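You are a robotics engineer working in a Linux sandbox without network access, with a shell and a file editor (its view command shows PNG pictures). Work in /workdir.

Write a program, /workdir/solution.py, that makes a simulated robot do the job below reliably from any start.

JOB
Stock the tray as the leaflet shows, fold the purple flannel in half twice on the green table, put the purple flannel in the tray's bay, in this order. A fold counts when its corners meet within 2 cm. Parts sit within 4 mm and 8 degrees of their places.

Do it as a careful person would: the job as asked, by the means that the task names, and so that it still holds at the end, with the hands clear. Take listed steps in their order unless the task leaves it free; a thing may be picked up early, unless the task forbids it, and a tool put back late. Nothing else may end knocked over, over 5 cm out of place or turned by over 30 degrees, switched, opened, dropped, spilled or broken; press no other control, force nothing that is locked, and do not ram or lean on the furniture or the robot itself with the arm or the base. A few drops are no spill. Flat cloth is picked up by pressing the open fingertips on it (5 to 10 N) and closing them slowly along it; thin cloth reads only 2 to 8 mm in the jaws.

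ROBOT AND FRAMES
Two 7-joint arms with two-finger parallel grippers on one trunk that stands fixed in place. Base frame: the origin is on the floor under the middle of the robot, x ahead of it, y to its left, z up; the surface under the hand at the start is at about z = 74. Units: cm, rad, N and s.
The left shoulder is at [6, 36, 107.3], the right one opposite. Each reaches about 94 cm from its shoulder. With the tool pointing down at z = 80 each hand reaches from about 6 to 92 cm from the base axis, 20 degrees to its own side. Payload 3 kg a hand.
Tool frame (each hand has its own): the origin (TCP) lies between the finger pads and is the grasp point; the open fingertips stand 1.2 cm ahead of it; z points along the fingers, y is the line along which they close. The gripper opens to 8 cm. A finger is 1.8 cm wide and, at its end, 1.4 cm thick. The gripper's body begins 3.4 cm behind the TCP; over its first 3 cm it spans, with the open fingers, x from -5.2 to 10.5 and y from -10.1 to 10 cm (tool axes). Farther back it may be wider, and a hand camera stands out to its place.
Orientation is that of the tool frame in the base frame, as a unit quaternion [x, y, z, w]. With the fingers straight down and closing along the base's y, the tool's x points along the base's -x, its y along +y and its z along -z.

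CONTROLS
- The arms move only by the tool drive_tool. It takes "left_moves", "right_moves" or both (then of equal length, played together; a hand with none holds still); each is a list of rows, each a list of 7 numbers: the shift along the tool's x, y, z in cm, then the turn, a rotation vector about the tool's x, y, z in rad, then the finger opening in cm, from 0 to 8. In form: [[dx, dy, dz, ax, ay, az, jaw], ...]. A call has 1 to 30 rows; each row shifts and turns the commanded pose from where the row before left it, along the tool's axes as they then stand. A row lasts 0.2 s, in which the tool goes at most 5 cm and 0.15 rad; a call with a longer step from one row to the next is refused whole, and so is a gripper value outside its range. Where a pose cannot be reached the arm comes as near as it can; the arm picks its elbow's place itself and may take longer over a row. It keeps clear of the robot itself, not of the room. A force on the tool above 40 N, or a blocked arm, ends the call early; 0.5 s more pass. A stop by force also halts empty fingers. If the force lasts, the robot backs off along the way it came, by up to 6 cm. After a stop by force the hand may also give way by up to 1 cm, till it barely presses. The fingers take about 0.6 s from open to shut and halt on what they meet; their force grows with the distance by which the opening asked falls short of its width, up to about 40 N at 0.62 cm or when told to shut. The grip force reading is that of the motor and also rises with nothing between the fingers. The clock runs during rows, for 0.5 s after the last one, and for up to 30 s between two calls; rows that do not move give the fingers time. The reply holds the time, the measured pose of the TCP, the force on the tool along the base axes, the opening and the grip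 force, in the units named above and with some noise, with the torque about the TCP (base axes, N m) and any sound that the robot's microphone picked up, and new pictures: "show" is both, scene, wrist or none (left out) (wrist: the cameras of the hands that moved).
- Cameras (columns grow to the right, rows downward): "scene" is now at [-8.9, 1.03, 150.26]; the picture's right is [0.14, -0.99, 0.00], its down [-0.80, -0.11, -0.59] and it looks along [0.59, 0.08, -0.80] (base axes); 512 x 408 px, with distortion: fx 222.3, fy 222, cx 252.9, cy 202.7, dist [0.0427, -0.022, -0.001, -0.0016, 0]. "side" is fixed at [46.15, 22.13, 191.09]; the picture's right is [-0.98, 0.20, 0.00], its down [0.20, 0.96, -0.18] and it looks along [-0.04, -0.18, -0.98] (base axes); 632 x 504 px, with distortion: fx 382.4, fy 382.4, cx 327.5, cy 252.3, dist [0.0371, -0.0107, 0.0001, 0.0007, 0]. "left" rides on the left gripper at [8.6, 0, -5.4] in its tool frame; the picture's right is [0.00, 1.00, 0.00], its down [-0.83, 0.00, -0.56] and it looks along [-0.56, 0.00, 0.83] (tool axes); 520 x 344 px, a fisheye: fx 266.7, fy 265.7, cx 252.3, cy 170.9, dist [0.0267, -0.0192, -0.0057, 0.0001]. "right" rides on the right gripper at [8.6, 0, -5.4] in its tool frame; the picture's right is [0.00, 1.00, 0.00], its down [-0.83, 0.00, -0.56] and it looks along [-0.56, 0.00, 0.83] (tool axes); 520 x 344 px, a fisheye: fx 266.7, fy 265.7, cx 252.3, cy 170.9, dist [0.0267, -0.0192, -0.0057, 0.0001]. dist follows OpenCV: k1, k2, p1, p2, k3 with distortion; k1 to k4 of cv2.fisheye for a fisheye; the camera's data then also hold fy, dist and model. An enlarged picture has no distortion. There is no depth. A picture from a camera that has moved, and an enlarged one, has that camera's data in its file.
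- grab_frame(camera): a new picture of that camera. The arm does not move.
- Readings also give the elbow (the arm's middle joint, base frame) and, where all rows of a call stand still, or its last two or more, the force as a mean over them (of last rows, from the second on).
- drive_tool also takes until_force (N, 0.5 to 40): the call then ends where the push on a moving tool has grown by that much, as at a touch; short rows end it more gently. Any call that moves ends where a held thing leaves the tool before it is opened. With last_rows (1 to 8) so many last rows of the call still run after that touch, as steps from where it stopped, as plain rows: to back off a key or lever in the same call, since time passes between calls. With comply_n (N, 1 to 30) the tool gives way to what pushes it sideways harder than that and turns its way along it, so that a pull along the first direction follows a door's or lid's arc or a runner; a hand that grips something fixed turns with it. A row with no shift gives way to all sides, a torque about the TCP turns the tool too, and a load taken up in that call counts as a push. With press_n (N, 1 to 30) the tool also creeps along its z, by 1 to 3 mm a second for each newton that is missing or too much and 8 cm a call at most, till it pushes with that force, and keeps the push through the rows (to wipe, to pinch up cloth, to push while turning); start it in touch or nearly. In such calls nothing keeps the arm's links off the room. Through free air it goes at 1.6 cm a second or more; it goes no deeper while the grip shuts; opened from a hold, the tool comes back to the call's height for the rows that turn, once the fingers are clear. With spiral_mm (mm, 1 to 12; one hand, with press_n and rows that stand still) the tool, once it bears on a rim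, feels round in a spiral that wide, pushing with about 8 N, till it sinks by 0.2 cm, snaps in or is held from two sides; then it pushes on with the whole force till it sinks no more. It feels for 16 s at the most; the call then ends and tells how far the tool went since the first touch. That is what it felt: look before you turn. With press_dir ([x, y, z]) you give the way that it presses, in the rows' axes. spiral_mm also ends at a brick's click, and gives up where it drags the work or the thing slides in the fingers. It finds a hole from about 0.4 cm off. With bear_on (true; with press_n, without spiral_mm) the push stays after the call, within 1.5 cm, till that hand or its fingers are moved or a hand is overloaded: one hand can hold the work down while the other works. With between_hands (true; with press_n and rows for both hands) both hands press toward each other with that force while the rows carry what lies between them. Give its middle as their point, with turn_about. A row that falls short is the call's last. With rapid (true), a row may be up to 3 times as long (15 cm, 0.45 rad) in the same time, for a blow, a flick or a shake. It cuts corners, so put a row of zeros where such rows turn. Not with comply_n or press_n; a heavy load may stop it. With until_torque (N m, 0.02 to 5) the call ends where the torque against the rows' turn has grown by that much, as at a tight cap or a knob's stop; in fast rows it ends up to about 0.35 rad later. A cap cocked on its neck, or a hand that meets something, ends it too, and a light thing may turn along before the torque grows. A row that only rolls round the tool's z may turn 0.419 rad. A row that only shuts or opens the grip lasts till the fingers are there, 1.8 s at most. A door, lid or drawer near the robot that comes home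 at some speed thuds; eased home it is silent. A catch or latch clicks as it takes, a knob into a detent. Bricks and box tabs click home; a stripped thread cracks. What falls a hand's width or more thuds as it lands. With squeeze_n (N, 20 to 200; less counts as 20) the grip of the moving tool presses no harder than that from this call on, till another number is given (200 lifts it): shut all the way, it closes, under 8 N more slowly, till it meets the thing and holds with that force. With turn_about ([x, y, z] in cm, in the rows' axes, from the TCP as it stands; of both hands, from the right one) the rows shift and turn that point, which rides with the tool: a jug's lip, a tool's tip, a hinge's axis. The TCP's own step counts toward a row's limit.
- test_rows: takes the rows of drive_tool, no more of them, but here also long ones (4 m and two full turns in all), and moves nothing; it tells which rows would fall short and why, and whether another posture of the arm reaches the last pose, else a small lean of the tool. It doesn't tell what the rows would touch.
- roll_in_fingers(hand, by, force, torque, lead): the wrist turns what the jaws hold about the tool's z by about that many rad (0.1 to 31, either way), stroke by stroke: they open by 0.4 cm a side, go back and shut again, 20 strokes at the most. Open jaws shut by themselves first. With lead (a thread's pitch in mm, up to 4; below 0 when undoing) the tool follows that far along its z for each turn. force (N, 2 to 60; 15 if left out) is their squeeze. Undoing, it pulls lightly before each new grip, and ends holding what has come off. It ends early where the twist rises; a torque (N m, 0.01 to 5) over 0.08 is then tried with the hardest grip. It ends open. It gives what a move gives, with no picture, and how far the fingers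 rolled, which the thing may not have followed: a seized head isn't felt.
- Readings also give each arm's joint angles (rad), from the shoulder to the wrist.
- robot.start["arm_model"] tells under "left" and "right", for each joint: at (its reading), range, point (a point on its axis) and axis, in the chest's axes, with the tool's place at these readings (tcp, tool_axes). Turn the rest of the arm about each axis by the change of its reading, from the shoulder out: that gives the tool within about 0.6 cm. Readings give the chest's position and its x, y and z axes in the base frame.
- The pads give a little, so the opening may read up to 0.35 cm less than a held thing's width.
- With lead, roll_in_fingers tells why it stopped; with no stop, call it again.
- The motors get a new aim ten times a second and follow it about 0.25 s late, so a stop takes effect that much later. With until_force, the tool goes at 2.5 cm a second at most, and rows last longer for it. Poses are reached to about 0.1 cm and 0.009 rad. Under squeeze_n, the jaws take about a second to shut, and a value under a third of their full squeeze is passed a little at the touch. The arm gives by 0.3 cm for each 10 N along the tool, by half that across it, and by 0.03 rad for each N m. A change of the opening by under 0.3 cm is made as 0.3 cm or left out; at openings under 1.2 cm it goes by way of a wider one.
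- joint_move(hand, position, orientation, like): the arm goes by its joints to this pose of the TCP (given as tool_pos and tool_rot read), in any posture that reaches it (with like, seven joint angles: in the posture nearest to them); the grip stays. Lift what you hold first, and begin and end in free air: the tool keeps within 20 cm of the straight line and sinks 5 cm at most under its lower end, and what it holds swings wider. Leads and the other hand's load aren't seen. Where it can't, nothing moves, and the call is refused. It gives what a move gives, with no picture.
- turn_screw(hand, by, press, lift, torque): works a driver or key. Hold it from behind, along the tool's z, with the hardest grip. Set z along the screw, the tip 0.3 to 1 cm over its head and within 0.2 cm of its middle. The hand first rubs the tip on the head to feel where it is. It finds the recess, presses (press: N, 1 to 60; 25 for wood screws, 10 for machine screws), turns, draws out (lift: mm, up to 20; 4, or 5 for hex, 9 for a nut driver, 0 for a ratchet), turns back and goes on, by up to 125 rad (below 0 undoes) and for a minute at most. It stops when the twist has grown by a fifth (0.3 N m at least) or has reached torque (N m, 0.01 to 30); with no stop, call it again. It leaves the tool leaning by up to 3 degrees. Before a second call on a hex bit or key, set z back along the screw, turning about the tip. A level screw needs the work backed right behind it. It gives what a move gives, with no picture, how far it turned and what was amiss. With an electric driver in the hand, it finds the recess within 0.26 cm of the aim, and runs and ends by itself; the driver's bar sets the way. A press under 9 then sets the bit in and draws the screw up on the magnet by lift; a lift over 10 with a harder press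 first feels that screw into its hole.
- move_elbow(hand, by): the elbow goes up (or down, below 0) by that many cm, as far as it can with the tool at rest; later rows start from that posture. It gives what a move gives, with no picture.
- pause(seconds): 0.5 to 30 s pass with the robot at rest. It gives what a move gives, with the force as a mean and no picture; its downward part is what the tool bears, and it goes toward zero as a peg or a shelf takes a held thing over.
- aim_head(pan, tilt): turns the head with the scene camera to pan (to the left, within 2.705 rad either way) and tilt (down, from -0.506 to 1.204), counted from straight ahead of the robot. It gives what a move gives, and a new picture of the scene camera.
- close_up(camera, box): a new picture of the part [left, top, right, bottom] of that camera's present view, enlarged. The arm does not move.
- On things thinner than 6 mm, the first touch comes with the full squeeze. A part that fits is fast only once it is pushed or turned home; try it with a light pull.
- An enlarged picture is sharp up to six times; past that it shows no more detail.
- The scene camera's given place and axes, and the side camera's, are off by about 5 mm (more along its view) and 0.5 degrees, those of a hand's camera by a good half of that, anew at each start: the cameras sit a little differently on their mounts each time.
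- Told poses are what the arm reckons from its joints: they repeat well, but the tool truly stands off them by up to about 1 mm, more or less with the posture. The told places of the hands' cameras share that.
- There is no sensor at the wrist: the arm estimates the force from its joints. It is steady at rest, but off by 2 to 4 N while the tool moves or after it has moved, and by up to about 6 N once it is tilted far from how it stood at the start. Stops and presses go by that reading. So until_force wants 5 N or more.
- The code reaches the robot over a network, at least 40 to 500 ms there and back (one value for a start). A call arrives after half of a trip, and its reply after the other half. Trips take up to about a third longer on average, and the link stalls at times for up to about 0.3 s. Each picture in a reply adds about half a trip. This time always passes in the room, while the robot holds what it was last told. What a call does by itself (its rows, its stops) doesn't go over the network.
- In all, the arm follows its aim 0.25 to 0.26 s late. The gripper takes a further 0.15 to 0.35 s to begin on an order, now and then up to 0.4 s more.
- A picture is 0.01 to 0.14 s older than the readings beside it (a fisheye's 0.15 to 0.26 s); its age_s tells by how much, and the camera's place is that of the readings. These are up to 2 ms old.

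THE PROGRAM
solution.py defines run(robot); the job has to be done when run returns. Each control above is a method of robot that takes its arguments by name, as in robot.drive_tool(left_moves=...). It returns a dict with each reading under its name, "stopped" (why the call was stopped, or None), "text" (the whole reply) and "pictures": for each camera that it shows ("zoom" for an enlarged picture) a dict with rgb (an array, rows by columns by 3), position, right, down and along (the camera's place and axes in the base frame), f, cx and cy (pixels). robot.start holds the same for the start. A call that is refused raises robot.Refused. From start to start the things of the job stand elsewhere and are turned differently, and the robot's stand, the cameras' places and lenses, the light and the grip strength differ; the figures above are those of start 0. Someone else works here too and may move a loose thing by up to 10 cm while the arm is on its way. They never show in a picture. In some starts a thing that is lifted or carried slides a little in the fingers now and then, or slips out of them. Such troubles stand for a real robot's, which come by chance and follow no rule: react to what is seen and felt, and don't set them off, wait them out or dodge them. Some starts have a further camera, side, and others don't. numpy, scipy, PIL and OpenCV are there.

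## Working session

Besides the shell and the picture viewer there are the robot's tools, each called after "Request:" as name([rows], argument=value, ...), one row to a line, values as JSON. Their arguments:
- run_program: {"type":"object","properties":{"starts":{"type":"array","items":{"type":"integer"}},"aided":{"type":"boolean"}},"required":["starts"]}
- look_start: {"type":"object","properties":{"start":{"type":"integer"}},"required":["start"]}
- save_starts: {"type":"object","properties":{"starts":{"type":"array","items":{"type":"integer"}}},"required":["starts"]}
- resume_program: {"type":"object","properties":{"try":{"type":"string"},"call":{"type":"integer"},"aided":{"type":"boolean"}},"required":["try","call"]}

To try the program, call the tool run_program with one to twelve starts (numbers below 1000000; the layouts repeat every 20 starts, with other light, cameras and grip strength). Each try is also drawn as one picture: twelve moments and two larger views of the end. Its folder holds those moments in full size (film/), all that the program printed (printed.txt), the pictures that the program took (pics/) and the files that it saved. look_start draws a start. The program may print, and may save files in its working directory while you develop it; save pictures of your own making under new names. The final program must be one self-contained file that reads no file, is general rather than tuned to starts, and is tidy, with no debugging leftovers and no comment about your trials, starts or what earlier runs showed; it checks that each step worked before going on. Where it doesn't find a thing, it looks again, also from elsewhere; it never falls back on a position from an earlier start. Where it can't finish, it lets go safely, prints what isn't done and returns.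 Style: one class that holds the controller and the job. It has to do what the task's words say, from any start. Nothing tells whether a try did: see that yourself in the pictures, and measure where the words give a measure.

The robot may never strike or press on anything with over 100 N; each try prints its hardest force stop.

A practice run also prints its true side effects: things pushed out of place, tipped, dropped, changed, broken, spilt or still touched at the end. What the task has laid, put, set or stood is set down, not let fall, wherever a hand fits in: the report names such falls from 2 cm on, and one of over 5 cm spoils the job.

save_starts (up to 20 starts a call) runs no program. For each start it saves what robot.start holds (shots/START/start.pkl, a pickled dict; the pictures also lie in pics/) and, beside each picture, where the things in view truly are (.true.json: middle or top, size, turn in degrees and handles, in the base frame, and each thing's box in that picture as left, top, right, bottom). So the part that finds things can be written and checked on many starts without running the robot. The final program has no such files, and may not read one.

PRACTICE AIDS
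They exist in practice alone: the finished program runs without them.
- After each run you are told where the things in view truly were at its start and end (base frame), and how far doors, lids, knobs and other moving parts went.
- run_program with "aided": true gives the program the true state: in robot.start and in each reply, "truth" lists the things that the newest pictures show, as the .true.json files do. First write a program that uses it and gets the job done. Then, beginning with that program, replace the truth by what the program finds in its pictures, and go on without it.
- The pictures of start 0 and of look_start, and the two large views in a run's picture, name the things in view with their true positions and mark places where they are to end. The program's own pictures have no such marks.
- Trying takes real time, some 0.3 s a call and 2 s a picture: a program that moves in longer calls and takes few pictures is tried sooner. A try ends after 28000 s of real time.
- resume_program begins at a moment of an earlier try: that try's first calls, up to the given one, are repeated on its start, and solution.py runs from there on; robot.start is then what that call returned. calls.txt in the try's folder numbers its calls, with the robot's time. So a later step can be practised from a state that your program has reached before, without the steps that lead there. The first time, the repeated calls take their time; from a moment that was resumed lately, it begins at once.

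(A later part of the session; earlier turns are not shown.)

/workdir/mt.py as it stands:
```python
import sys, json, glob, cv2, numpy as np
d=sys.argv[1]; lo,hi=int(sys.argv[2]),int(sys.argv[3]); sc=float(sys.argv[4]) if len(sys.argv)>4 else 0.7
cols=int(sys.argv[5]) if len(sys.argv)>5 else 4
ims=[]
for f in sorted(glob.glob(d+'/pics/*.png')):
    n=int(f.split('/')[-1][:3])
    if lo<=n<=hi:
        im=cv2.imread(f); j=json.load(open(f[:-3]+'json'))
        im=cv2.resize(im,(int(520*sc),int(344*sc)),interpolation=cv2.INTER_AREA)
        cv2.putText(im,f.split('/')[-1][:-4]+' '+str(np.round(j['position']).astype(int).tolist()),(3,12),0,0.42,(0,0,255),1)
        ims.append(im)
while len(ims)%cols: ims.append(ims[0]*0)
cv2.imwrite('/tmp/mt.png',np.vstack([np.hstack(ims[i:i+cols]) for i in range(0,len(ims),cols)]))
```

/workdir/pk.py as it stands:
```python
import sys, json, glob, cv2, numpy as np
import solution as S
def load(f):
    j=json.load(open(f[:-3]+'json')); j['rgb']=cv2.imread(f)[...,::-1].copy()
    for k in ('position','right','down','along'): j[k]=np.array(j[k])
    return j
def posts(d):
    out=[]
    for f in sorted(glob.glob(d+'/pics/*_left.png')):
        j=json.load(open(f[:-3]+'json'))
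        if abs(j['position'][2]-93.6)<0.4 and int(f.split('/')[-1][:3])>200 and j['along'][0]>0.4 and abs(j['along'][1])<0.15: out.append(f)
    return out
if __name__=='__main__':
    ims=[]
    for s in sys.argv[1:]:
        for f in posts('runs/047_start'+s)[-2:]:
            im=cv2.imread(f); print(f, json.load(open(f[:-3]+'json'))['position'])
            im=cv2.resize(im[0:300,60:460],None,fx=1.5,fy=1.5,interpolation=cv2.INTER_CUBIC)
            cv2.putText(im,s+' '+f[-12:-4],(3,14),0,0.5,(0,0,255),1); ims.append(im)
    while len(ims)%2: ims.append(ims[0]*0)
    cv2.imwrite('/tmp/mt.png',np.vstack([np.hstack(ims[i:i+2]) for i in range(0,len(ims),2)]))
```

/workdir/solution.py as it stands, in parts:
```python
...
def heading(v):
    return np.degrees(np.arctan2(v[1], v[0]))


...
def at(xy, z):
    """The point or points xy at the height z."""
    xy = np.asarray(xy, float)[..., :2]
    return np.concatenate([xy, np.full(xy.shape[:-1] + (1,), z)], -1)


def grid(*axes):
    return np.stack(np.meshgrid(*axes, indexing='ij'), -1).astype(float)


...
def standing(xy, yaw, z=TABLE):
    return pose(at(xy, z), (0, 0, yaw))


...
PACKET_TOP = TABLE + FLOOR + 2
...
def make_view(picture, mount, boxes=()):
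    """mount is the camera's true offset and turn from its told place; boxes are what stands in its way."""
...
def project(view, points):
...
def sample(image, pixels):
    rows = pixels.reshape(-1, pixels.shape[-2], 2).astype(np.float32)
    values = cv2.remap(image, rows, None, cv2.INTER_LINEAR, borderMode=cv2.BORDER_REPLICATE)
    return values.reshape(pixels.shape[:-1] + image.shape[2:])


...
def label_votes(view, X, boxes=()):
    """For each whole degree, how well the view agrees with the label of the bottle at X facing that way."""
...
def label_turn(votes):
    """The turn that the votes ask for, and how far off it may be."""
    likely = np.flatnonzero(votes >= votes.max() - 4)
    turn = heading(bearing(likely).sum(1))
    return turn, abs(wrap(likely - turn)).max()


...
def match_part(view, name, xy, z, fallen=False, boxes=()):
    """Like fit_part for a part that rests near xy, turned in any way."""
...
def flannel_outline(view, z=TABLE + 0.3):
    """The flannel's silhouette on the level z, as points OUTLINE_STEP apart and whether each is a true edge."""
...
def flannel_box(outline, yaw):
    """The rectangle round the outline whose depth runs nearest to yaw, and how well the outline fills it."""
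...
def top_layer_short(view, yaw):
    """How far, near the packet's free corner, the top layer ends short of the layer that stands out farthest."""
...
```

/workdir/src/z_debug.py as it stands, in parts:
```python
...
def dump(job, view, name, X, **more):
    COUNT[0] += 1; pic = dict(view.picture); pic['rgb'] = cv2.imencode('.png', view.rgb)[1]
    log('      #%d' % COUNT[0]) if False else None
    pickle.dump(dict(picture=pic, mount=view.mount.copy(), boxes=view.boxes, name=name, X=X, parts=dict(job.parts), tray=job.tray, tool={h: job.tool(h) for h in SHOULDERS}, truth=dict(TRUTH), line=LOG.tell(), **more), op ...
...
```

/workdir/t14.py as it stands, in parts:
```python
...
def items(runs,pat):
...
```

```bash
cd /workdir && cat > t71.py <<'EOF'
import pickle, cv2, numpy as np, sys
from solution import *
D=pickle.load(open('mid.pkl','rb'))
def ends(view, start, side, way):
    ways=np.arange(0,9,0.05)
    pixels = project(view, at(start + grid(np.arange(0, 2.5, 0.1), ways) @ np.array([side,way]), PACKET_TOP))
    level = gaussian_filter1d(sample(view.colour[..., 2], pixels), 2, axis=0)
    fall = np.pad(level[:, :-6] - level[:, 6:], ((0, 0), (3, 3)))
    step = (fall > 0.13) & (fall >= maximum_filter1d(fall, 7, axis=1))
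    whole = len(ways) - 1 - (sample(view.colours['flannel'], pixels) > 0.5)[:, ::-1].argmax(1)
    top = np.minimum(np.where(step.any(1), step.argmax(1), len(ways)), whole)
    return np.median(ways[top]), np.median(ways[whole])
R=[]
for name,p,mount,C in D:
    view=make_view(p,mount,[])
    yaw=heading(-np.array(p['along']))
    o=flannel_outline(view,PACKET_TOP)
    if o is None: continue
    box=flannel_box(o,yaw); al,ac=box.axes
    c0=box.middle+(-box.size[0]/2,box.size[1]/2)@box.axes
    t1,w1=ends(view,c0+1.5*al-6*ac,al,ac)
    t2,w2=ends(view,c0+6*al+(t1-6-0.5)*ac,-ac,-al)
    # outermost layer's end along
    P=(o.points-c0)@box.axes.T
    strip=(P[:,1]>w1-6-0.5)&(P[:,0]<5)
    pa=P[strip,0].min() if strip.any() else np.nan
    G=norm(C[:,None,:2]-C[None,:,:2],axis=-1).max()
    Q=((C[:,:2]-c0)@box.axes.T)[np.argsort(C[:,2])]
    ta=6-t2
    R.append((name,G,w1-t1,w2-t2,pa-ta,box.size[0],box.size[1],Q-Q[3]))
pickle.dump(R,open('midR.pkl','wb'))
np.set_printoptions(precision=1,suppress=True)
for r in sorted(R,key=lambda r:-r[1]):
    if r[2]<1.9: print('%-12s G%.2f s%.2f sa%.2f notch%.2f size %.1f %.1f'%r[:7],r[7][:3].round(1).tolist())
EOF
time python3 t71.py | sed 's/, /,/g'
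```

```text
042/149:144  G8.50 s1.15 sa0.00 notch0.92 size 12.9 15.1 [[0.1,1.3],[4.3,-6.1],[1.0,-0.9]]
042/149:148  G8.27 s0.55 sa0.00 notch1.41 size 13.2 15.0 [[0.8,0.8],[4.7,-6.4],[1.2,-0.5]]
042/149:152  G8.27 s0.45 sa0.05 notch0.90 size 13.1 15.0 [[0.5,0.6],[4.5,-6.6],[1.0,-0.7]]
042/149:132  G8.05 s0.20 sa0.05 notch0.18 size 13.2 14.9 [[-0.0,0.4],[4.3,-6.4],[0.8,-0.7]]
042/149:136  G8.05 s0.10 sa0.05 notch0.12 size 13.2 14.9 [[-0.0,0.3],[4.3,-6.5],[0.8,-0.7]]
042/149:124  G7.96 s1.25 sa0.05 notch1.61 size 12.9 15.2 [[1.0,1.6],[5.1,-5.2],[1.1,-0.4]]
042/149:128  G7.96 s1.25 sa0.05 notch1.67 size 13.0 15.2 [[1.1,1.5],[5.2,-5.3],[1.2,-0.5]]
042/144:151  G6.39 s0.00 sa0.00 notch-0.30 size 13.8 14.7 [[6.2,-1.5],[1.4,-0.2],[3.7,-2.7]]
043/157:083  G5.51 s0.15 sa0.05 notch0.01 size 12.9 16.1 [[-0.1,-5.2],[1.1,-2.3],[0.8,0.2]]
042/146:137  G5.48 s1.20 sa0.90 notch0.22 size 12.0 14.8 [[-0.7,1.1],[-2.6,-4.1],[-1.6,-0.3]]
042/146:133  G5.23 s0.35 sa0.85 notch-0.06 size 12.1 14.7 [[-2.8,-4.4],[-1.0,0.3],[-1.6,-0.3]]
042/149:116  G5.20 s0.85 sa0.05 notch1.52 size 13.1 14.9 [[0.9,1.1],[3.5,-3.4],[0.7,-0.1]]
042/146:125  G4.92 s0.30 sa0.55 notch-0.56 size 11.6 14.5 [[-2.5,-3.7],[-0.0,0.6],[-1.3,0.3]]
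043/164:076  G4.80 s0.90 sa0.10 notch0.88 size 11.4 16.9 [[-0.9,-2.0],[0.5,1.4],[-0.2,-3.4]]
042/146:117  G4.79 s0.70 sa0.50 notch-0.32 size 11.8 14.8 [[-2.1,-2.8],[0.4,1.4],[-1.0,0.5]]
043/157:082  G4.72 s0.90 sa0.10 notch1.01 size 13.2 16.4 [[-0.2,-3.7],[1.0,-1.3],[0.7,0.9]]
042/146:121  G4.57 s0.10 sa0.70 notch-0.68 size 12.0 14.8 [[-2.5,-3.8],[-0.5,-0.4],[-1.4,0.1]]
043/163:093  G4.17 s1.75 sa0.15 notch0.80 size 12.5 16.0 [[0.8,1.2],[2.6,3.3],[0.8,1.9]]
042/146:113  G4.07 s0.15 sa0.55 notch-0.48 size 11.6 14.9 [[-2.3,-3.4],[-0.0,-0.4],[-1.2,0.1]]
042/146:109  G3.86 s0.45 sa0.30 notch-0.12 size 11.6 14.7 [[-1.8,-2.8],[0.5,0.2],[-0.8,0.5]]
042/146:101  G3.85 s0.35 sa0.35 notch-0.31 size 11.7 14.6 [[-2.0,-2.9],[0.1,0.3],[-1.0,0.2]]
042/144:147  G3.74 s0.05 sa0.00 notch-0.02 size 13.6 14.9 [[-2.5,1.1],[-3.7,0.7],[-1.9,-1.3]]
042/142:129  G3.61 s1.15 sa0.10 notch1.09 size 13.1 14.8 [[0.3,1.1],[-0.3,0.3],[0.5,-2.5]]
042/146:105  G3.58 s0.10 sa0.35 notch-0.20 size 11.8 15.1 [[-1.9,-3.1],[0.0,-0.9],[-1.0,0.2]]
042/142:133  G3.54 s0.40 sa0.10 notch0.03 size 13.1 14.8 [[-0.2,-0.3],[-0.3,0.2],[0.3,-3.3]]
045/190:089  G3.33 s1.45 sa0.10 notch0.17 size 12.1 16.3 [[2.0,-1.2],[0.5,-0.8],[0.1,1.6]]
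043/164:075  G3.32 s1.85 sa0.15 notch1.23 size 11.6 16.7 [[0.7,1.9],[0.3,-0.8],[-0.7,-1.1]]
042/142:125  G3.26 s0.25 sa0.05 notch-0.04 size 13.0 14.8 [[0.3,-0.3],[-0.0,0.2],[0.7,-3.0]]
042/144:143  G3.10 s0.10 sa0.00 notch-0.25 size 13.8 14.8 [[1.1,-1.5],[3.1,-0.5],[0.5,0.1]]
046/203:096  G3.07 s1.15 sa0.10 notch0.63 size 12.3 15.9 [[0.3,-1.4],[-0.5,-1.5],[0.5,1.4]]
042/144:139  G3.03 s0.20 sa0.10 notch-0.38 size 13.3 15.7 [[3.0,-0.5],[1.3,-1.1],[0.6,0.4]]
042/142:121  G2.91 s1.45 sa0.05 notch1.27 size 13.1 14.9 [[0.6,1.4],[0.6,-1.5],[-0.1,0.2]]
042/144:131  G2.90 s0.15 sa0.10 notch-0.26 size 13.6 15.1 [[1.5,-0.8],[2.9,0.0],[1.1,0.0]]
046/203:095  G2.79 s1.60 sa0.15 notch0.70 size 12.7 16.1 [[0.3,-0.8],[-0.6,-0.9],[0.4,1.7]]
043/163:094  G2.62 s1.30 sa0.15 notch0.75 size 12.7 15.3 [[0.4,0.1],[2.1,1.5],[0.6,1.4]]
047/210      G2.56 s1.30 sa0.10 notch1.94 size 13.3 16.7 [[-0.0,-0.7],[1.3,1.5],[0.2,-0.7]]
042/145:119  G2.39 s0.10 sa0.05 notch-0.01 size 11.1 15.0 [[0.3,0.2],[1.3,-1.3],[-0.5,0.3]]
042/145:127  G2.33 s0.10 sa0.10 notch-0.04 size 10.8 15.3 [[0.2,0.3],[0.7,-1.7],[-0.7,0.2]]
043/154:078  G2.32 s0.60 sa0.00 notch0.62 size 11.9 15.3 [[-0.4,0.4],[-0.4,-1.4],[-0.2,0.9]]
043/155:107  G2.32 s0.90 sa0.05 notch0.92 size 12.2 16.5 [[0.2,-1.4],[0.6,-0.8],[0.3,0.9]]
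042/142:137  G2.22 s0.30 sa0.10 notch0.40 size 13.7 15.1 [[-0.4,2.2],[-0.4,0.8],[-0.1,2.1]]
042/152:130  G2.20 s0.65 sa0.10 notch1.31 size 13.0 15.8 [[1.8,-0.8],[2.2,-0.2],[1.4,0.8]]
042/147:103  G2.19 s1.35 sa0.10 notch0.70 size 12.4 15.5 [[0.6,1.4],[1.6,1.5],[0.4,1.3]]
042/152:114  G2.14 s0.15 sa0.00 notch-0.06 size 14.0 15.4 [[-1.1,-1.8],[-0.0,-0.5],[-0.2,-0.1]]
045/190:088  G2.14 s1.65 sa0.20 notch0.11 size 12.0 16.2 [[1.2,-0.3],[-0.2,-0.1],[0.2,1.6]]
046/202:083  G2.11 s0.95 sa0.10 notch1.62 size 12.1 16.0 [[-0.0,-0.9],[1.1,0.9],[0.2,-0.8]]
047/220      G2.10 s0.15 sa1.45 notch-1.32 size 11.8 14.9 [[-1.9,-0.6],[-2.1,-0.1],[-1.7,0.1]]
042/144:127  G2.10 s0.80 sa0.00 notch0.98 size 13.3 15.2 [[0.3,0.7],[1.9,1.0],[0.4,0.6]]
045/199:111  G2.08 s1.85 sa0.10 notch0.79 size 12.5 15.8 [[0.3,1.7],[1.6,1.3],[0.4,0.5]]
042/142:113  G2.06 s0.20 sa0.05 notch0.01 size 13.1 15.2 [[1.0,1.8],[1.2,-0.2],[0.0,0.1]]
042/144:115  G2.06 s0.45 sa0.00 notch0.28 size 13.6 15.2 [[1.4,1.1],[-0.4,0.2],[0.2,0.3]]
042/145:103  G2.06 s1.70 sa0.60 notch0.51 size 11.4 15.8 [[-0.7,1.9],[-0.6,1.1],[-1.0,0.1]]
045/188:078  G2.05 s1.35 sa0.05 notch1.85 size 12.3 15.6 [[0.7,1.0],[1.2,0.7],[1.6,1.3]]
042/142:105  G2.00 s0.00 sa0.10 notch-0.22 size 13.2 15.3 [[0.2,-2.0],[0.7,-1.4],[0.1,-0.7]]
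047/221      G2.00 s1.35 sa0.10 notch0.84 size 12.4 14.9 [[0.1,1.7],[1.3,0.1],[1.0,0.9]]
042/142:117  G1.93 s0.10 sa0.10 notch-0.04 size 13.1 14.6 [[0.2,-0.1],[0.7,-1.5],[-0.0,0.3]]
043/156:097  G1.93 s0.20 sa0.10 notch0.20 size 12.6 15.7 [[0.3,-1.5],[-0.0,-0.6],[-0.3,0.3]]
045/198:095  G1.87 s0.35 sa0.00 notch0.10 size 12.7 15.0 [[0.8,-0.1],[1.8,0.4],[0.8,-0.3]]
045/199:112  G1.84 s1.20 sa0.05 notch0.89 size 12.1 15.9 [[0.4,1.1],[0.2,-0.7],[1.8,-0.1]]
042/152:094  G1.81 s0.10 sa0.05 notch-0.02 size 13.5 15.2 [[-0.1,-1.8],[0.5,-0.7],[0.1,-0.2]]
043/160:089  G1.80 s1.80 sa0.35 notch0.62 size 12.5 15.7 [[-0.5,1.7],[-0.3,0.2],[-1.0,0.2]]
042/145:123  G1.80 s1.45 sa1.10 notch-0.97 size 11.0 14.7 [[-0.3,0.4],[-0.6,1.5],[-1.3,1.2]]
045/191:090  G1.79 s0.90 sa0.00 notch1.08 size 12.3 15.5 [[0.3,-0.4],[-0.0,-0.7],[0.9,0.9]]
045/191:089  G1.78 s1.50 sa0.05 notch1.41 size 12.2 15.5 [[0.7,0.4],[0.4,0.2],[1.2,1.3]]
045/188:079  G1.75 s0.75 sa0.10 notch1.79 size 12.2 15.4 [[0.6,0.4],[1.1,0.2],[1.6,0.8]]
042/144:123  G1.71 s0.55 sa0.00 notch0.29 size 13.8 15.1 [[-0.7,0.2],[1.0,0.6],[0.1,0.4]]
043/161:103  G1.70 s1.20 sa0.60 notch-0.24 size 12.0 15.5 [[-0.7,-0.1],[-1.2,-0.6],[-1.0,1.1]]
042/152:118  G1.70 s1.30 sa0.05 notch0.79 size 12.8 15.0 [[0.8,0.6],[1.3,1.1],[0.6,1.3]]
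045/197:080  G1.68 s1.15 sa0.20 notch-0.08 size 12.8 15.2 [[0.8,0.5],[-0.0,1.2],[-0.7,1.0]]
042/144:135  G1.66 s0.70 sa0.00 notch-0.01 size 13.7 14.9 [[-0.2,-0.1],[1.2,0.7],[-0.2,0.6]]
042/152:122  G1.65 s1.35 sa0.00 notch0.62 size 13.2 15.5 [[0.1,-0.3],[0.8,0.5],[0.4,1.3]]
047/216      G1.64 s1.20 sa0.00 notch1.57 size 12.1 15.0 [[0.7,0.8],[1.4,0.7],[1.0,1.3]]
043/155:106  G1.63 s1.65 sa0.00 notch0.38 size 12.4 16.3 [[-0.1,0.7],[0.6,0.8],[0.1,1.6]]
042/147:111  G1.61 s1.45 sa0.15 notch0.48 size 12.8 15.2 [[-0.5,1.5],[0.8,1.4],[0.3,1.4]]
043/161:102  G1.60 s0.50 sa0.30 notch-0.09 size 12.1 15.4 [[-0.5,-0.5],[-1.1,-0.9],[-0.9,0.6]]
043/162:079  G1.60 s0.20 sa0.10 notch0.46 size 12.9 15.2 [[-0.2,-0.3],[-0.2,-1.2],[-0.1,0.4]]
046/205:115  G1.58 s1.45 sa0.05 notch1.05 size 12.6 15.5 [[0.6,1.1],[-0.1,0.9],[1.0,1.2]]
042/147:107  G1.58 s1.25 sa0.15 notch0.47 size 13.0 15.8 [[-0.4,0.1],[0.8,0.8],[0.4,1.4]]
045/187:092  G1.56 s1.30 sa0.10 notch1.07 size 12.7 15.1 [[1.2,1.0],[0.4,0.7],[0.9,1.1]]
042/152:102  G1.53 s1.35 sa0.05 notch0.99 size 13.0 14.8 [[0.8,1.3],[1.0,0.4],[0.5,1.0]]
045/186:090  G1.50 s0.95 sa0.05 notch0.90 size 12.4 14.9 [[-0.4,0.6],[1.1,0.5],[0.2,0.8]]
043/159:093  G1.49 s0.60 sa0.05 notch0.28 size 12.6 15.1 [[-0.3,-0.0],[-0.6,-0.8],[-0.3,0.7]]
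042/147:115  G1.48 s1.25 sa0.05 notch0.68 size 13.1 15.7 [[0.1,0.1],[1.3,0.8],[0.4,1.2]]
047/211      G1.43 s1.25 sa0.05 notch0.68 size 11.8 15.1 [[-0.2,0.9],[0.3,1.4],[-0.1,1.3]]
047/213      G1.42 s1.05 sa0.10 notch0.83 size 12.7 14.9 [[-0.3,0.6],[-0.2,0.4],[0.9,1.1]]
046/205:116  G1.42 s1.15 sa0.05 notch1.05 size 12.6 15.4 [[0.7,0.8],[-0.1,0.5],[1.0,1.0]]
046/206:080  G1.40 s1.45 sa0.15 notch0.46 size 12.5 15.8 [[0.4,0.5],[0.3,0.5],[0.3,1.4]]
043/165:108  G1.40 s0.15 sa0.05 notch0.51 size 12.6 15.2 [[0.1,-0.5],[0.4,-1.0],[0.5,0.4]]
043/165:109  G1.40 s1.10 sa0.05 notch0.34 size 12.5 15.2 [[-0.2,0.0],[0.1,-0.5],[0.2,0.9]]
046/206:081  G1.40 s1.20 sa0.10 notch0.31 size 12.4 15.7 [[0.2,-0.2],[0.1,-0.0],[0.2,1.2]]
042/152:126  G1.34 s1.25 sa0.05 notch0.80 size 13.2 15.0 [[0.4,0.6],[0.9,0.7],[0.6,1.2]]
046/204:079  G1.33 s1.40 sa0.00 notch0.75 size 12.0 15.5 [[0.2,0.7],[0.3,0.7],[0.3,1.3]]
043/156:096  G1.32 s1.35 sa0.10 notch0.33 size 12.4 15.8 [[0.6,0.5],[0.1,0.6],[-0.1,1.3]]
046/201:086  G1.30 s1.40 sa0.10 notch0.16 size 12.0 15.9 [[-0.6,0.2],[-0.6,0.2],[-0.2,1.3]]
047/218      G1.30 s1.00 sa0.05 notch0.72 size 12.6 15.7 [[-0.9,0.3],[-0.1,0.9],[0.2,1.0]]
046/201:087  G1.30 s0.70 sa0.15 notch0.12 size 12.2 15.7 [[-0.7,-0.5],[-0.7,-0.5],[-0.2,0.7]]
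046/208:086  G1.30 s0.65 sa0.15 notch-0.04 size 12.4 15.2 [[-1.3,-0.1],[-0.8,0.3],[-0.6,0.5]]
046/200:085  G1.26 s0.15 sa0.15 notch0.08 size 12.6 14.5 [[-1.2,-0.4],[-0.5,0.0],[-0.5,0.0]]
045/189:080  G1.22 s0.95 sa0.05 notch0.63 size 13.0 15.9 [[0.6,0.2],[1.0,0.7],[-0.1,1.0]]
043/160:090  G1.21 s0.10 sa0.25 notch-0.14 size 12.6 14.9 [[-0.5,-0.4],[-0.4,-1.0],[-0.9,0.1]]
047/219      G1.20 s1.25 sa0.10 notch0.64 size 12.3 15.9 [[0.2,0.2],[0.5,0.7],[0.1,1.2]]
045/193:109  G1.20 s1.40 sa0.20 notch0.01 size 11.8 15.4 [[0.2,0.6],[-0.1,0.8],[-0.0,1.2]]
042/152:098  G1.10 s0.85 sa0.05 notch0.77 size 13.4 15.1 [[0.3,-0.2],[0.8,0.2],[0.4,0.9]]
042/152:106  G1.10 s0.85 sa0.00 notch0.55 size 13.3 15.0 [[-0.1,-0.0],[0.5,-0.2],[0.4,0.9]]
046/207:088  G1.08 s0.85 sa0.05 notch1.06 size 12.7 15.3 [[0.3,0.3],[0.9,0.3],[0.6,0.9]]
042/152:110  G1.08 s1.10 sa0.00 notch0.74 size 13.3 14.7 [[0.3,1.0],[0.6,0.5],[0.4,1.0]]
047/212      G1.04 s1.05 sa0.20 notch-0.04 size 11.7 14.8 [[0.5,0.5],[-0.3,0.9],[-0.2,1.0]]
042/142:109  G1.04 s0.05 sa0.10 notch-0.02 size 13.1 15.4 [[0.3,-0.3],[1.0,-0.4],[0.1,-0.0]]
042/145:115  G1.00 s0.45 sa0.05 notch0.05 size 11.2 14.6 [[0.3,0.1],[-0.0,0.6],[-0.7,0.2]]
047/214      G1.00 s1.10 sa0.05 notch0.60 size 12.1 15.6 [[0.2,0.4],[0.4,0.8],[0.1,1.0]]
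042/145:107  G1.00 s0.05 sa0.35 notch-0.37 size 11.2 14.5 [[-0.2,-0.3],[-0.6,0.3],[-1.0,0.1]]
047/215      G0.94 s0.35 sa0.05 notch0.06 size 13.3 15.6 [[0.0,0.0],[0.6,0.4],[0.1,-0.4]]
046/204:080  G0.92 s1.05 sa0.00 notch0.66 size 12.0 15.7 [[0.2,-0.0],[0.2,0.4],[0.2,0.9]]
042/142:101  G0.91 s0.75 sa0.10 notch0.35 size 13.0 15.3 [[0.1,-0.3],[0.6,-0.0],[0.0,0.6]]
047/217      G0.90 s0.55 sa0.15 notch0.24 size 12.4 15.0 [[-0.9,0.0],[-0.5,-0.1],[-0.2,0.4]]
045/193:110  G0.81 s0.85 sa0.10 notch0.16 size 11.8 15.4 [[0.3,0.2],[-0.0,0.3],[0.1,0.8]]
045/192:077  G0.70 s0.80 sa0.15 notch0.19 size 12.7 15.2 [[-0.5,0.3],[0.0,0.7],[-0.4,0.5]]
real	0m13.083s
user	0m13.162s
sys	0m0.160s
```

```bash
cd /workdir && grep -n "^SIDE\|SIDE =" src/*.py; cat > t72.py <<'EOF'
import pickle, numpy as np
R=pickle.load(open('midR.pkl','rb'))
by={}
for r in R:
    if r[0][:3]>='043': by.setdefault(r[0].split(':')[0],[]).append(r)
for k,v in sorted(by.items(),key=lambda kv:-kv[1][0][6]):
    print('%-8s'%k,' > '.join('G%.1f s%.2f sa%.1f n%.1f z%.2f'%(r[1],r[2],r[3],r[4],r[6]) for r in v), 'P%.2f'%(2*v[0][6]-v[0][2]-30), v[0][7][:3].round(1).tolist())
EOF
python3 t72.py | sed 's/, /,/g'; cat > t73.py <<'EOF'
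from pk import *
from solution import *
for s in range(210,222):
    out=[]
    for f in posts('runs/047_start%d'%s):
        view=make_view(load(f),np.zeros(6),[]); yaw=heading(-view.picture['along'])
        box=flannel_box(flannel_outline(view,PACKET_TOP),yaw)
        out.append('s%.2f z%.2f'%(top_layer_short(view,yaw),box.size[1]))
    print(s,out)
EOF
python3 t73.py
```

```text
src/a_vision.py:183:SIDE = 30.0
047/210  G2.6 s1.30 sa0.1 n1.9 z16.66 P2.02 [[-0.0,-0.7],[1.3,1.5],[0.2,-0.7]]
043/164  G3.3 s1.85 sa0.1 n1.2 z16.65 > G4.8 s0.90 sa0.1 n0.9 z16.89 P1.46 [[0.7,1.9],[0.3,-0.8],[-0.7,-1.1]]
043/157  G4.7 s0.90 sa0.1 n1.0 z16.36 > G5.5 s0.15 sa0.0 n0.0 z16.09 P1.82 [[-0.2,-3.7],[1.0,-1.3],[0.7,0.9]]
043/155  G1.6 s1.65 sa0.0 n0.4 z16.31 > G2.3 s0.90 sa0.0 n0.9 z16.51 P0.96 [[-0.1,0.7],[0.6,0.8],[0.1,1.6]]
045/190  G2.1 s1.65 sa0.2 n0.1 z16.16 > G3.3 s1.45 sa0.1 n0.2 z16.31 P0.67 [[1.2,-0.3],[-0.2,-0.1],[0.2,1.6]]
046/203  G2.8 s1.60 sa0.2 n0.7 z16.06 > G3.1 s1.15 sa0.1 n0.6 z15.94 P0.52 [[0.3,-0.8],[-0.6,-0.9],[0.4,1.7]]
046/202  G2.1 s0.95 sa0.1 n1.6 z16.01 P1.08 [[-0.0,-0.9],[1.1,0.9],[0.2,-0.8]]
043/163  G4.2 s1.75 sa0.2 n0.8 z16.01 > G2.6 s1.30 sa0.1 n0.8 z15.26 P0.27 [[0.8,1.2],[2.6,3.3],[0.8,1.9]]
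043/154  G3.4 s3.00 sa0.0 n1.5 z15.92 > G2.3 s0.60 sa0.0 n0.6 z15.27 P-1.16 [[0.2,3.4],[0.2,1.3],[0.0,1.7]]
046/201  G1.3 s1.40 sa0.1 n0.2 z15.88 > G1.3 s0.70 sa0.1 n0.1 z15.66 P0.36 [[-0.6,0.2],[-0.6,0.2],[-0.2,1.3]]
045/189  G1.2 s0.95 sa0.1 n0.6 z15.87 P0.80 [[0.6,0.2],[1.0,0.7],[-0.1,1.0]]
047/219  G1.2 s1.25 sa0.1 n0.6 z15.87 P0.49 [[0.2,0.2],[0.5,0.7],[0.1,1.2]]
043/156  G1.3 s1.35 sa0.1 n0.3 z15.79 > G1.9 s0.20 sa0.1 n0.2 z15.71 P0.22 [[0.6,0.5],[0.1,0.6],[-0.1,1.3]]
046/206  G1.4 s1.45 sa0.2 n0.5 z15.78 > G1.4 s1.20 sa0.1 n0.3 z15.66 P0.11 [[0.4,0.5],[0.3,0.5],[0.3,1.4]]
045/199  G2.1 s1.85 sa0.1 n0.8 z15.77 > G1.8 s1.20 sa0.0 n0.9 z15.87 P-0.31 [[0.3,1.7],[1.6,1.3],[0.4,0.5]]
043/162  G2.1 s2.00 sa0.1 n1.1 z15.76 > G1.6 s0.20 sa0.1 n0.5 z15.17 P-0.48 [[-0.1,2.1],[0.0,0.3],[-0.3,0.3]]
047/218  G1.3 s1.00 sa0.0 n0.7 z15.68 P0.36 [[-0.9,0.3],[-0.1,0.9],[0.2,1.0]]
043/160  G1.8 s1.80 sa0.3 n0.6 z15.67 > G1.2 s0.10 sa0.2 n-0.1 z14.88 P-0.45 [[-0.5,1.7],[-0.3,0.2],[-1.0,0.2]]
043/165  G2.3 s2.35 sa0.0 n1.4 z15.66 > G1.4 s0.15 sa0.0 n0.5 z15.19 > G1.4 s1.10 sa0.0 n0.3 z15.23 P-1.03 [[0.6,2.3],[0.7,0.7],[0.5,0.8]]
043/161  G2.7 s2.55 sa0.7 n0.5 z15.64 > G1.6 s0.50 sa0.3 n-0.1 z15.35 > G1.7 s1.20 sa0.6 n-0.2 z15.54 P-1.28 [[-0.7,2.6],[-1.1,0.9],[-1.0,1.4]]
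043/159  G2.7 s2.35 sa0.1 n0.9 z15.63 > G1.5 s0.60 sa0.0 n0.3 z15.13 P-1.08 [[-0.2,2.7],[-0.5,0.9],[-0.3,1.8]]
047/215  G0.9 s0.35 sa0.0 n0.1 z15.58 P0.81 [[0.0,0.0],[0.6,0.4],[0.1,-0.4]]
045/188  G2.1 s1.35 sa0.0 n1.9 z15.56 > G1.7 s0.75 sa0.1 n1.8 z15.40 P-0.22 [[0.7,1.0],[1.2,0.7],[1.6,1.3]]
047/214  G1.0 s1.10 sa0.1 n0.6 z15.56 P0.01 [[0.2,0.4],[0.4,0.8],[0.1,1.0]]
046/205  G1.6 s1.45 sa0.0 n1.1 z15.54 > G1.4 s1.15 sa0.0 n1.0 z15.44 P-0.36 [[0.6,1.1],[-0.1,0.9],[1.0,1.2]]
046/204  G1.3 s1.40 sa0.0 n0.8 z15.49 > G0.9 s1.05 sa0.0 n0.7 z15.65 P-0.42 [[0.2,0.7],[0.3,0.7],[0.3,1.3]]
045/191  G1.8 s1.50 sa0.0 n1.4 z15.46 > G1.8 s0.90 sa0.0 n1.1 z15.53 P-0.57 [[0.7,0.4],[0.4,0.2],[1.2,1.3]]
045/193  G1.2 s1.40 sa0.2 n0.0 z15.41 > G0.8 s0.85 sa0.1 n0.2 z15.37 P-0.57 [[0.2,0.6],[-0.1,0.8],[-0.0,1.2]]
046/207  G1.1 s0.85 sa0.0 n1.1 z15.28 P-0.30 [[0.3,0.3],[0.9,0.3],[0.6,0.9]]
045/192  G0.7 s0.80 sa0.2 n0.2 z15.23 P-0.35 [[-0.5,0.3],[0.0,0.7],[-0.4,0.5]]
045/197  G1.7 s1.15 sa0.2 n-0.1 z15.20 P-0.75 [[0.8,0.5],[-0.0,1.2],[-0.7,1.0]]
046/208  G1.3 s0.65 sa0.2 n-0.0 z15.15 P-0.34 [[-1.3,-0.1],[-0.8,0.3],[-0.6,0.5]]
047/211  G1.4 s1.25 sa0.0 n0.7 z15.14 P-0.98 [[-0.2,0.9],[0.3,1.4],[-0.1,1.3]]
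045/187  G1.6 s1.30 sa0.1 n1.1 z15.06 P-1.19 [[1.2,1.0],[0.4,0.7],[0.9,1.1]]
045/198  G1.9 s0.35 sa0.0 n0.1 z15.02 P-0.32 [[0.8,-0.1],[1.8,0.4],[0.8,-0.3]]
047/216  G1.6 s1.20 sa0.0 n1.6 z14.97 P-1.27 [[0.7,0.8],[1.4,0.7],[1.0,1.3]]
047/217  G0.9 s0.55 sa0.1 n0.2 z14.96 P-0.63 [[-0.9,0.0],[-0.5,-0.1],[-0.2,0.4]]
045/186  G1.5 s0.95 sa0.0 n0.9 z14.94 P-1.08 [[-0.4,0.6],[1.1,0.5],[0.2,0.8]]
047/213  G1.4 s1.05 sa0.1 n0.8 z14.88 P-1.28 [[-0.3,0.6],[-0.2,0.4],[0.9,1.1]]
047/221  G2.0 s1.35 sa0.1 n0.8 z14.86 P-1.62 [[0.1,1.7],[1.3,0.1],[1.0,0.9]]
047/220  G2.1 s0.15 sa1.5 n-1.3 z14.86 P-0.43 [[-1.9,-0.6],[-2.1,-0.1],[-1.7,0.1]]
047/212  G1.0 s1.05 sa0.2 n-0.0 z14.83 P-1.39 [[0.5,0.5],[-0.3,0.9],[-0.2,1.0]]
046/200  G1.3 s0.15 sa0.2 n0.1 z14.52 P-1.11 [[-1.2,-0.4],[-0.5,0.0],[-0.5,0.0]]
210 ['s1.30 z16.66']
211 ['s1.25 z15.14']
212 ['s1.40 z14.87', 's1.05 z14.83']
213 ['s1.05 z14.88']
214 ['s1.35 z15.36', 's1.10 z15.56']
215 ['s0.35 z15.58']
216 ['s1.20 z14.97']
217 ['s0.55 z14.96']
218 ['s1.00 z15.68']
219 ['s1.35 z15.46', 's1.25 z15.87']
220 ['s0.15 z14.86']
221 ['s3.30 z16.14', 's1.35 z14.86']
```

```bash
cd /workdir && grep -h "WIPE z" runs/04[5-6]*/log.txt | head -5; grep -h -B3 -A1 "SKIM" runs/0[34]*/log.txt | grep "press\|pinch\|SKIM" | cut -c1-110 | tail -18; python3 - <<'EOF'
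import json,glob
for f in sorted(glob.glob('runs/047_start213/pics/*.json'))[:95]:
    j=json.load(open(f)); print(f.split('/')[-1][:-5],[round(v) for v in j['position']],end='; ')
EOF
```

```text
  WIPE z2.85 0.3 [1.6, -0.1, 5.3] turn -179 [60.58 -3.48]
  WIPE z2.77 0.0 [-0.2, -1.7, 4.7] turn 174 [60.79 -8.28]
  WIPE z2.69 0.5 [-0.2, -2.6, 4.9] turn 180 [ 60.6  -18.36]
  WIPE z2.81 -1.1 [0.1, 1.5, 4.7] turn 175 [ 65.67 -13.32]
  WIPE z2.87 1.1 [0.5, -0.1, 4.4] turn 175 [60.88 -8.41]
    press 4.2 z3.25
    pinch 1 0.84 2.9 z3.18
  drag [ 41.81 -16.34] flaw 3.7 to [ 55.5  -70.99] turn 26 LIFT SKIM 1.8
    press 1.0 z3.22
    pinch 1 0.19 0.3 z3.17
  drag [ 56.35 -23.15] flaw 3.5 to [ 55.5  -70.99] turn -17 LIFT SKIM 1.8
    press 0.1 z3.17
    pinch 1 0.65 0.4 z3.16
  drag [54.26 -5.96] flaw 2.0 to [ 61.5  -53.96] turn -129 LIFT SKIM 1.8
    press 0.2 z2.26
    pinch 1 0.36 -1.1 z2.18
  drag [70.34 -6.32] flaw 1.0 to [ 55.5  -75.96] turn -148 LIFT SKIM 0.8
    press 1.2 z2.20
    pinch 1 0.47 0.7 z2.22
  drag [64.87 -3.68] flaw 1.0 to [ 60.5  -51.81] turn 45 LIFT SKIM 0.8
    press 3.3 z2.21
    pinch 1 0.35 1.5 z2.22
  drag [ 51.81 -27.49] flaw 1.8 to [60.5  -5.81] turn -72 LIFT SKIM 0.8
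000_left [42, 23, 114]; 000_right [49, -29, 107]; 000_scene [-9, 0, 150]; 000_side [36, -27, 191]; 004_scene [-9, 1, 151]; 005_scene [-9, 1, 151]; 006_zoom [-9, 1, 151]; 009_left [44, 44, 95]; 011_left [41, 33, 105]; 014_left [40, 33, 91]; 016_left [43, 23, 95]; 019_scene [-9, 1, 151]; 020_zoom [-9, 1, 151]; 021_scene [-9, 1, 151]; 022_scene [-9, 1, 151]; 023_scene [-9, 1, 151]; 024_zoom [-9, 1, 151]; 025_zoom [-9, 1, 151]; 026_zoom [-9, 1, 151]; 029_left [28, 15, 94]; 031_left [28, 15, 95]; 035_left [30, 17, 88]; 039_left [45, 17, 91]; 045_left [48, 16, 95]; 048_left [30, 28, 94]; 050_left [30, 28, 95]; 054_left [28, 27, 88]; 058_left [44, 55, 90]; 064_left [48, 56, 95]; 067_left [26, 37, 95]; 069_left [26, 38, 95]; 073_left [23, 38, 88]; 076_left [26, 45, 91]; 082_left [29, 47, 95]; 085_left [31, 28, 92]; 087_left [28, 14, 92]; 090_left [42, 25, 92]; 093_left [42, 24, 85]; 099_left [56, 29, 90]; 105_left [56, 29, 93]; 108_left [57, 21, 93]; 111_left [46, 8, 93]; 114_left [47, 7, 85]; 118_left [36, 43, 90]; 123_left [36, 43, 93]; 126_left [43, 62, 92]; 128_left [54, 49, 92]; 132_left [57, 62, 92]; 135_left [58, 62, 85]; 139_left [40, 33, 90]; 144_left [41, 33, 93]; 146_left [28, 48, 95]; 149_left [28, 48, 94]; 152_left [25, 48, 88]; 156_left [45, 18, 91]; 161_left [48, 16, 95]; 163_left [44, 24, 105]; 166_left [43, 19, 93]; 168_left [59, 15, 93]; 171_left [59, 14, 85]; 178_left [46, 33, 98]; 180_left [44, 24, 105]; 183_left [57, 24, 87]; 185_left [57, 24, 87]; 188_left [59, 25, 79]; 191_left [44, 59, 92]; 198_left [36, 55, 96]; 200_left [44, 27, 105]; 202_left [33, 53, 92]; 205_left [37, 65, 92]; 208_left [36, 65, 85]; 211_left [45, 35, 90]; 217_left [45, 35, 93]; 219_left [28, 20, 94]; 222_left [28, 20, 86]; 225_left [47, 33, 91]; 231_left [47, 33, 94]; 235_left [28, 2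, 92]; 238_left [27, 5, 85]; 242_left [41, 38, 89]; 247_left [41, 35, 92]; 249_left [43, 0, 90]; 253_left [43, 0, 82]; 256_left [37, 31, 87]; 262_left [40, 33, 97]; 270_left [40, 33, 97]; 272_left [44, 36, 103]; 274_scene [-9, 1, 151]; 275_scene [-9, 1, 151]; 278_right [41, 6, 95]; 280_right [36, 11, 96]; 282_right [48, -2, 103]; 284_right [42, 4, 110]; 291_scene [-9, 1, 151]; 292_scene [-9, 1, 151]; 
```

```bash
cd /workdir && python3 mt.py runs/047_start213 85 231 0.5 5; sed -n '/^def label_votes/,/^def [a-km-z]/p' src/a_vision.py | head -70
```

```text
def label_votes(view, X, boxes=()):
    """For each whole degree, how well the view agrees with the label of the bottle at X facing that way."""
    angles = np.arange(360.0)
    around = LABEL_RADIUS * bearing(angles).T

    def band(heights):
        points = apply(X, np.stack([at(around, z) for z in heights]))
        return np.median(sample(view.tone, project(view, points)), axis=0), in_sight(view, points, boxes).all(0)

    (paper, paper_seen), (bare, bare_seen) = band(np.linspace(4.4, 5.3, 10)), band(np.linspace(5.68, 5.9, 3))
    rays = apply(inv(X), view.eye) - at(around, 5)
    toward = (unit(around) * rays[:, :2]).sum(1)
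    seen = paper_seen & bare_seen & (toward > 0.35 * norm(rays[:, :2], axis=1)) & (toward > 0.2 * norm(rays, axis=1))
    if not seen.any():
        return np.zeros(len(angles))
    contrast = (paper - bare).max(1) + 0.6 * np.ptp(np.log(paper / bare), axis=1)
    vote = np.clip(2 * contrast / max(0.1, 0.5 * np.percentile(contrast[seen], 90)) - 2, -1, 1) * seen
    return np.where(abs(wrap(angles[:, None] - angles)) < LABEL_ARC, 1, -1) @ vote


def label_turn(votes):
    """The turn that the votes ask for, and how far off it may be."""
    likely = np.flatnonzero(votes >= votes.max() - 4)
    turn = heading(bearing(likely).sum(1))
    return turn, abs(wrap(likely - turn)).max()


def resting_poses(shape, xy, z, fallen):
```

View /tmp/mt.png

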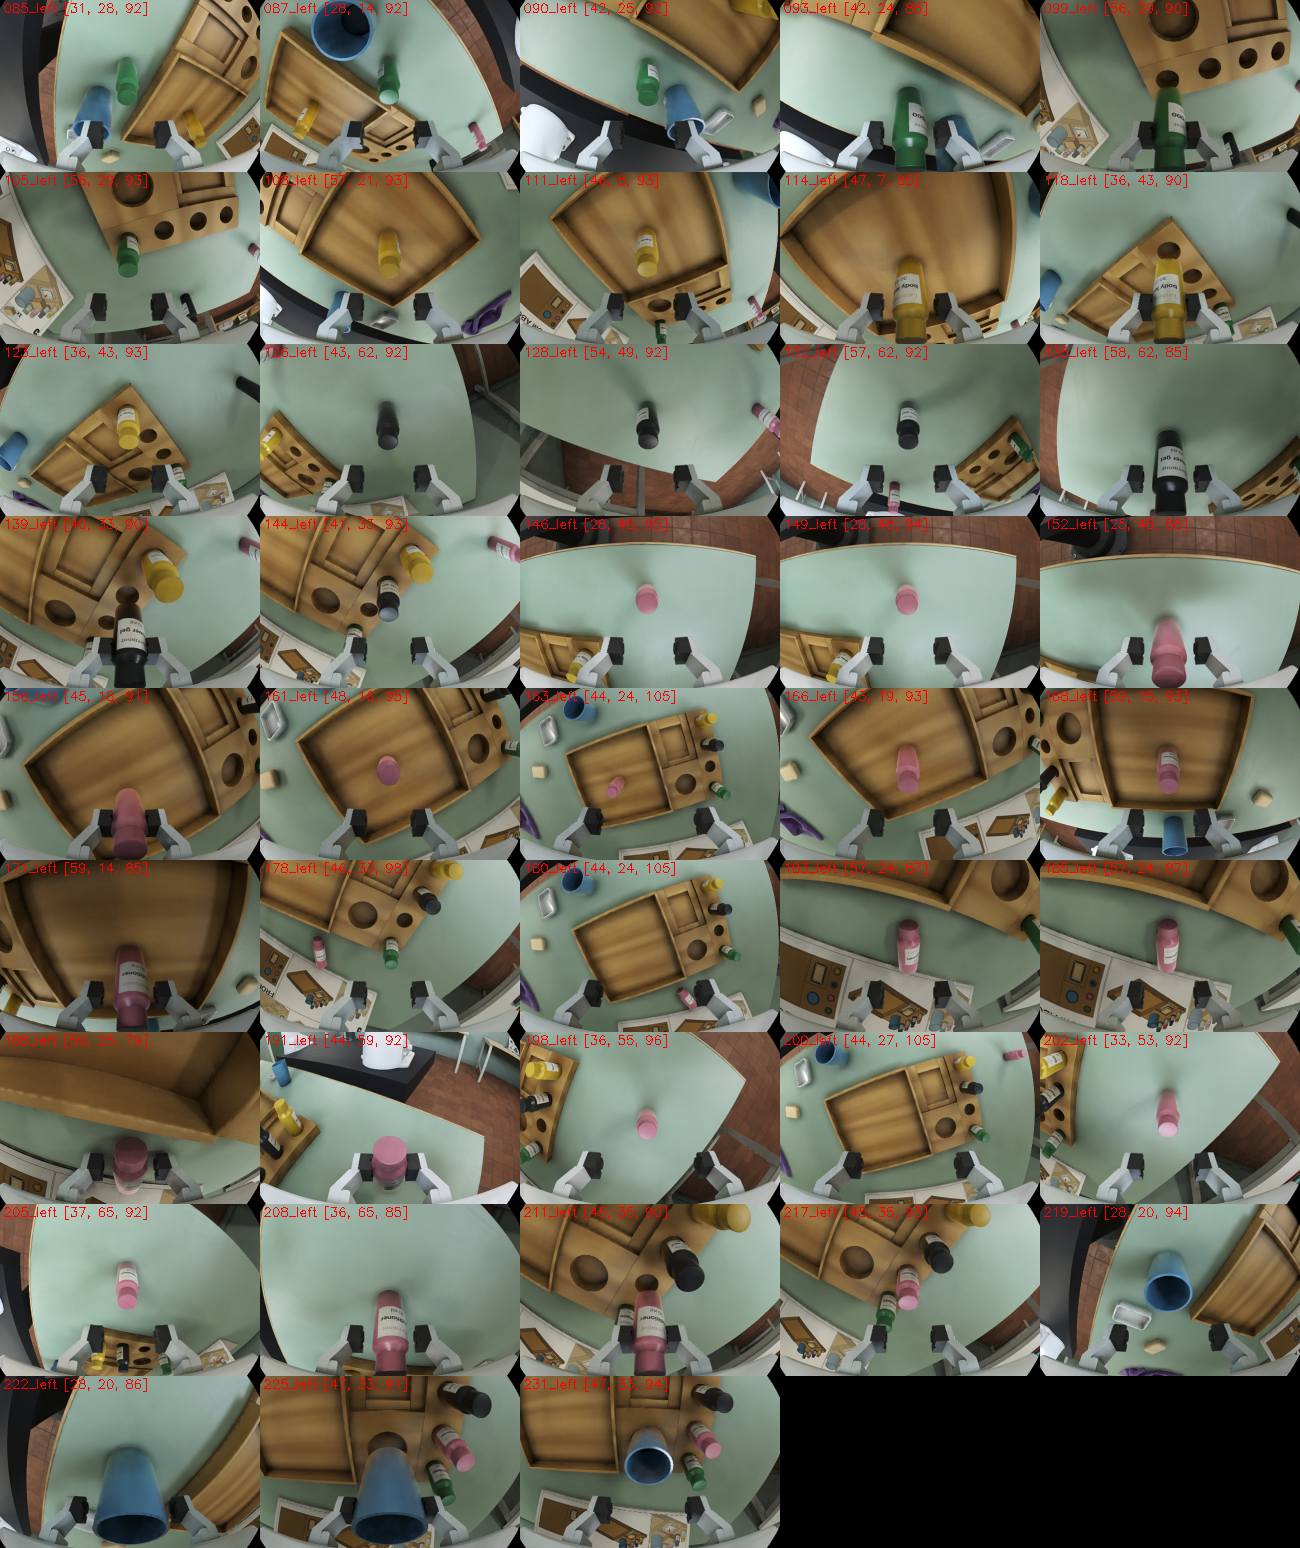

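```bash
cd /workdir && cat > t74.py <<'EOF'
from pk import *
from solution import *
for n in (105,163,180,200,272):
    view=make_view(load('runs/047_start213/pics/%03d_left.png'%n),np.zeros(6),[])
    m,X=match_part(view,'green',np.array([57.4,40.7]),74.6,False,[])
    X=standing(X[:2,3],0,X[2,3])
    print(n,round(m,2),X[:3,3].round(1),label_turn(label_votes(view,X)))
for n,xy in ((93,(34.5,20.2)),(90,(34.5,20.2)),(87,(34.5,20.2))):
    view=make_view(load('runs/047_start213/pics/%03d_left.png'%n),np.zeros(6),[])
    m,X=match_part(view,'green',np.array(xy),74,False,[])
    X=standing(X[:2,3],0,X[2,3])
    print(n,round(m,2),X[:3,3].round(1),label_turn(label_votes(view,X)), 'true', 48-90)
EOF
python3 t74.py
```

```text
105 0.45 [58.6 38.1 74.6] (np.float64(72.5), np.float64(45.5))
163 0.5 [59.  37.9 74.6] (np.float64(42.5), np.float64(41.5))
180 0.79 [57.1 40.6 74.6] (np.float64(174.5), np.float64(3.5))
200 0.76 [57.  40.6 74.6] (np.float64(176.5), np.float64(3.5))
272 0.69 [57.  40.8 74.6] (np.float64(177.5), np.float64(4.5))
93 0.62 [34.5 20.1 74. ] (np.float64(-44.5), np.float64(2.5)) true -42
90 0.77 [34.7 20.2 74. ] (np.float64(-43.00000000000001), np.float64(3.0)) true -42
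87 0.79 [34.2 20.3 74. ] (np.float64(-42.00000000000001), np.float64(2.0)) true -42
```

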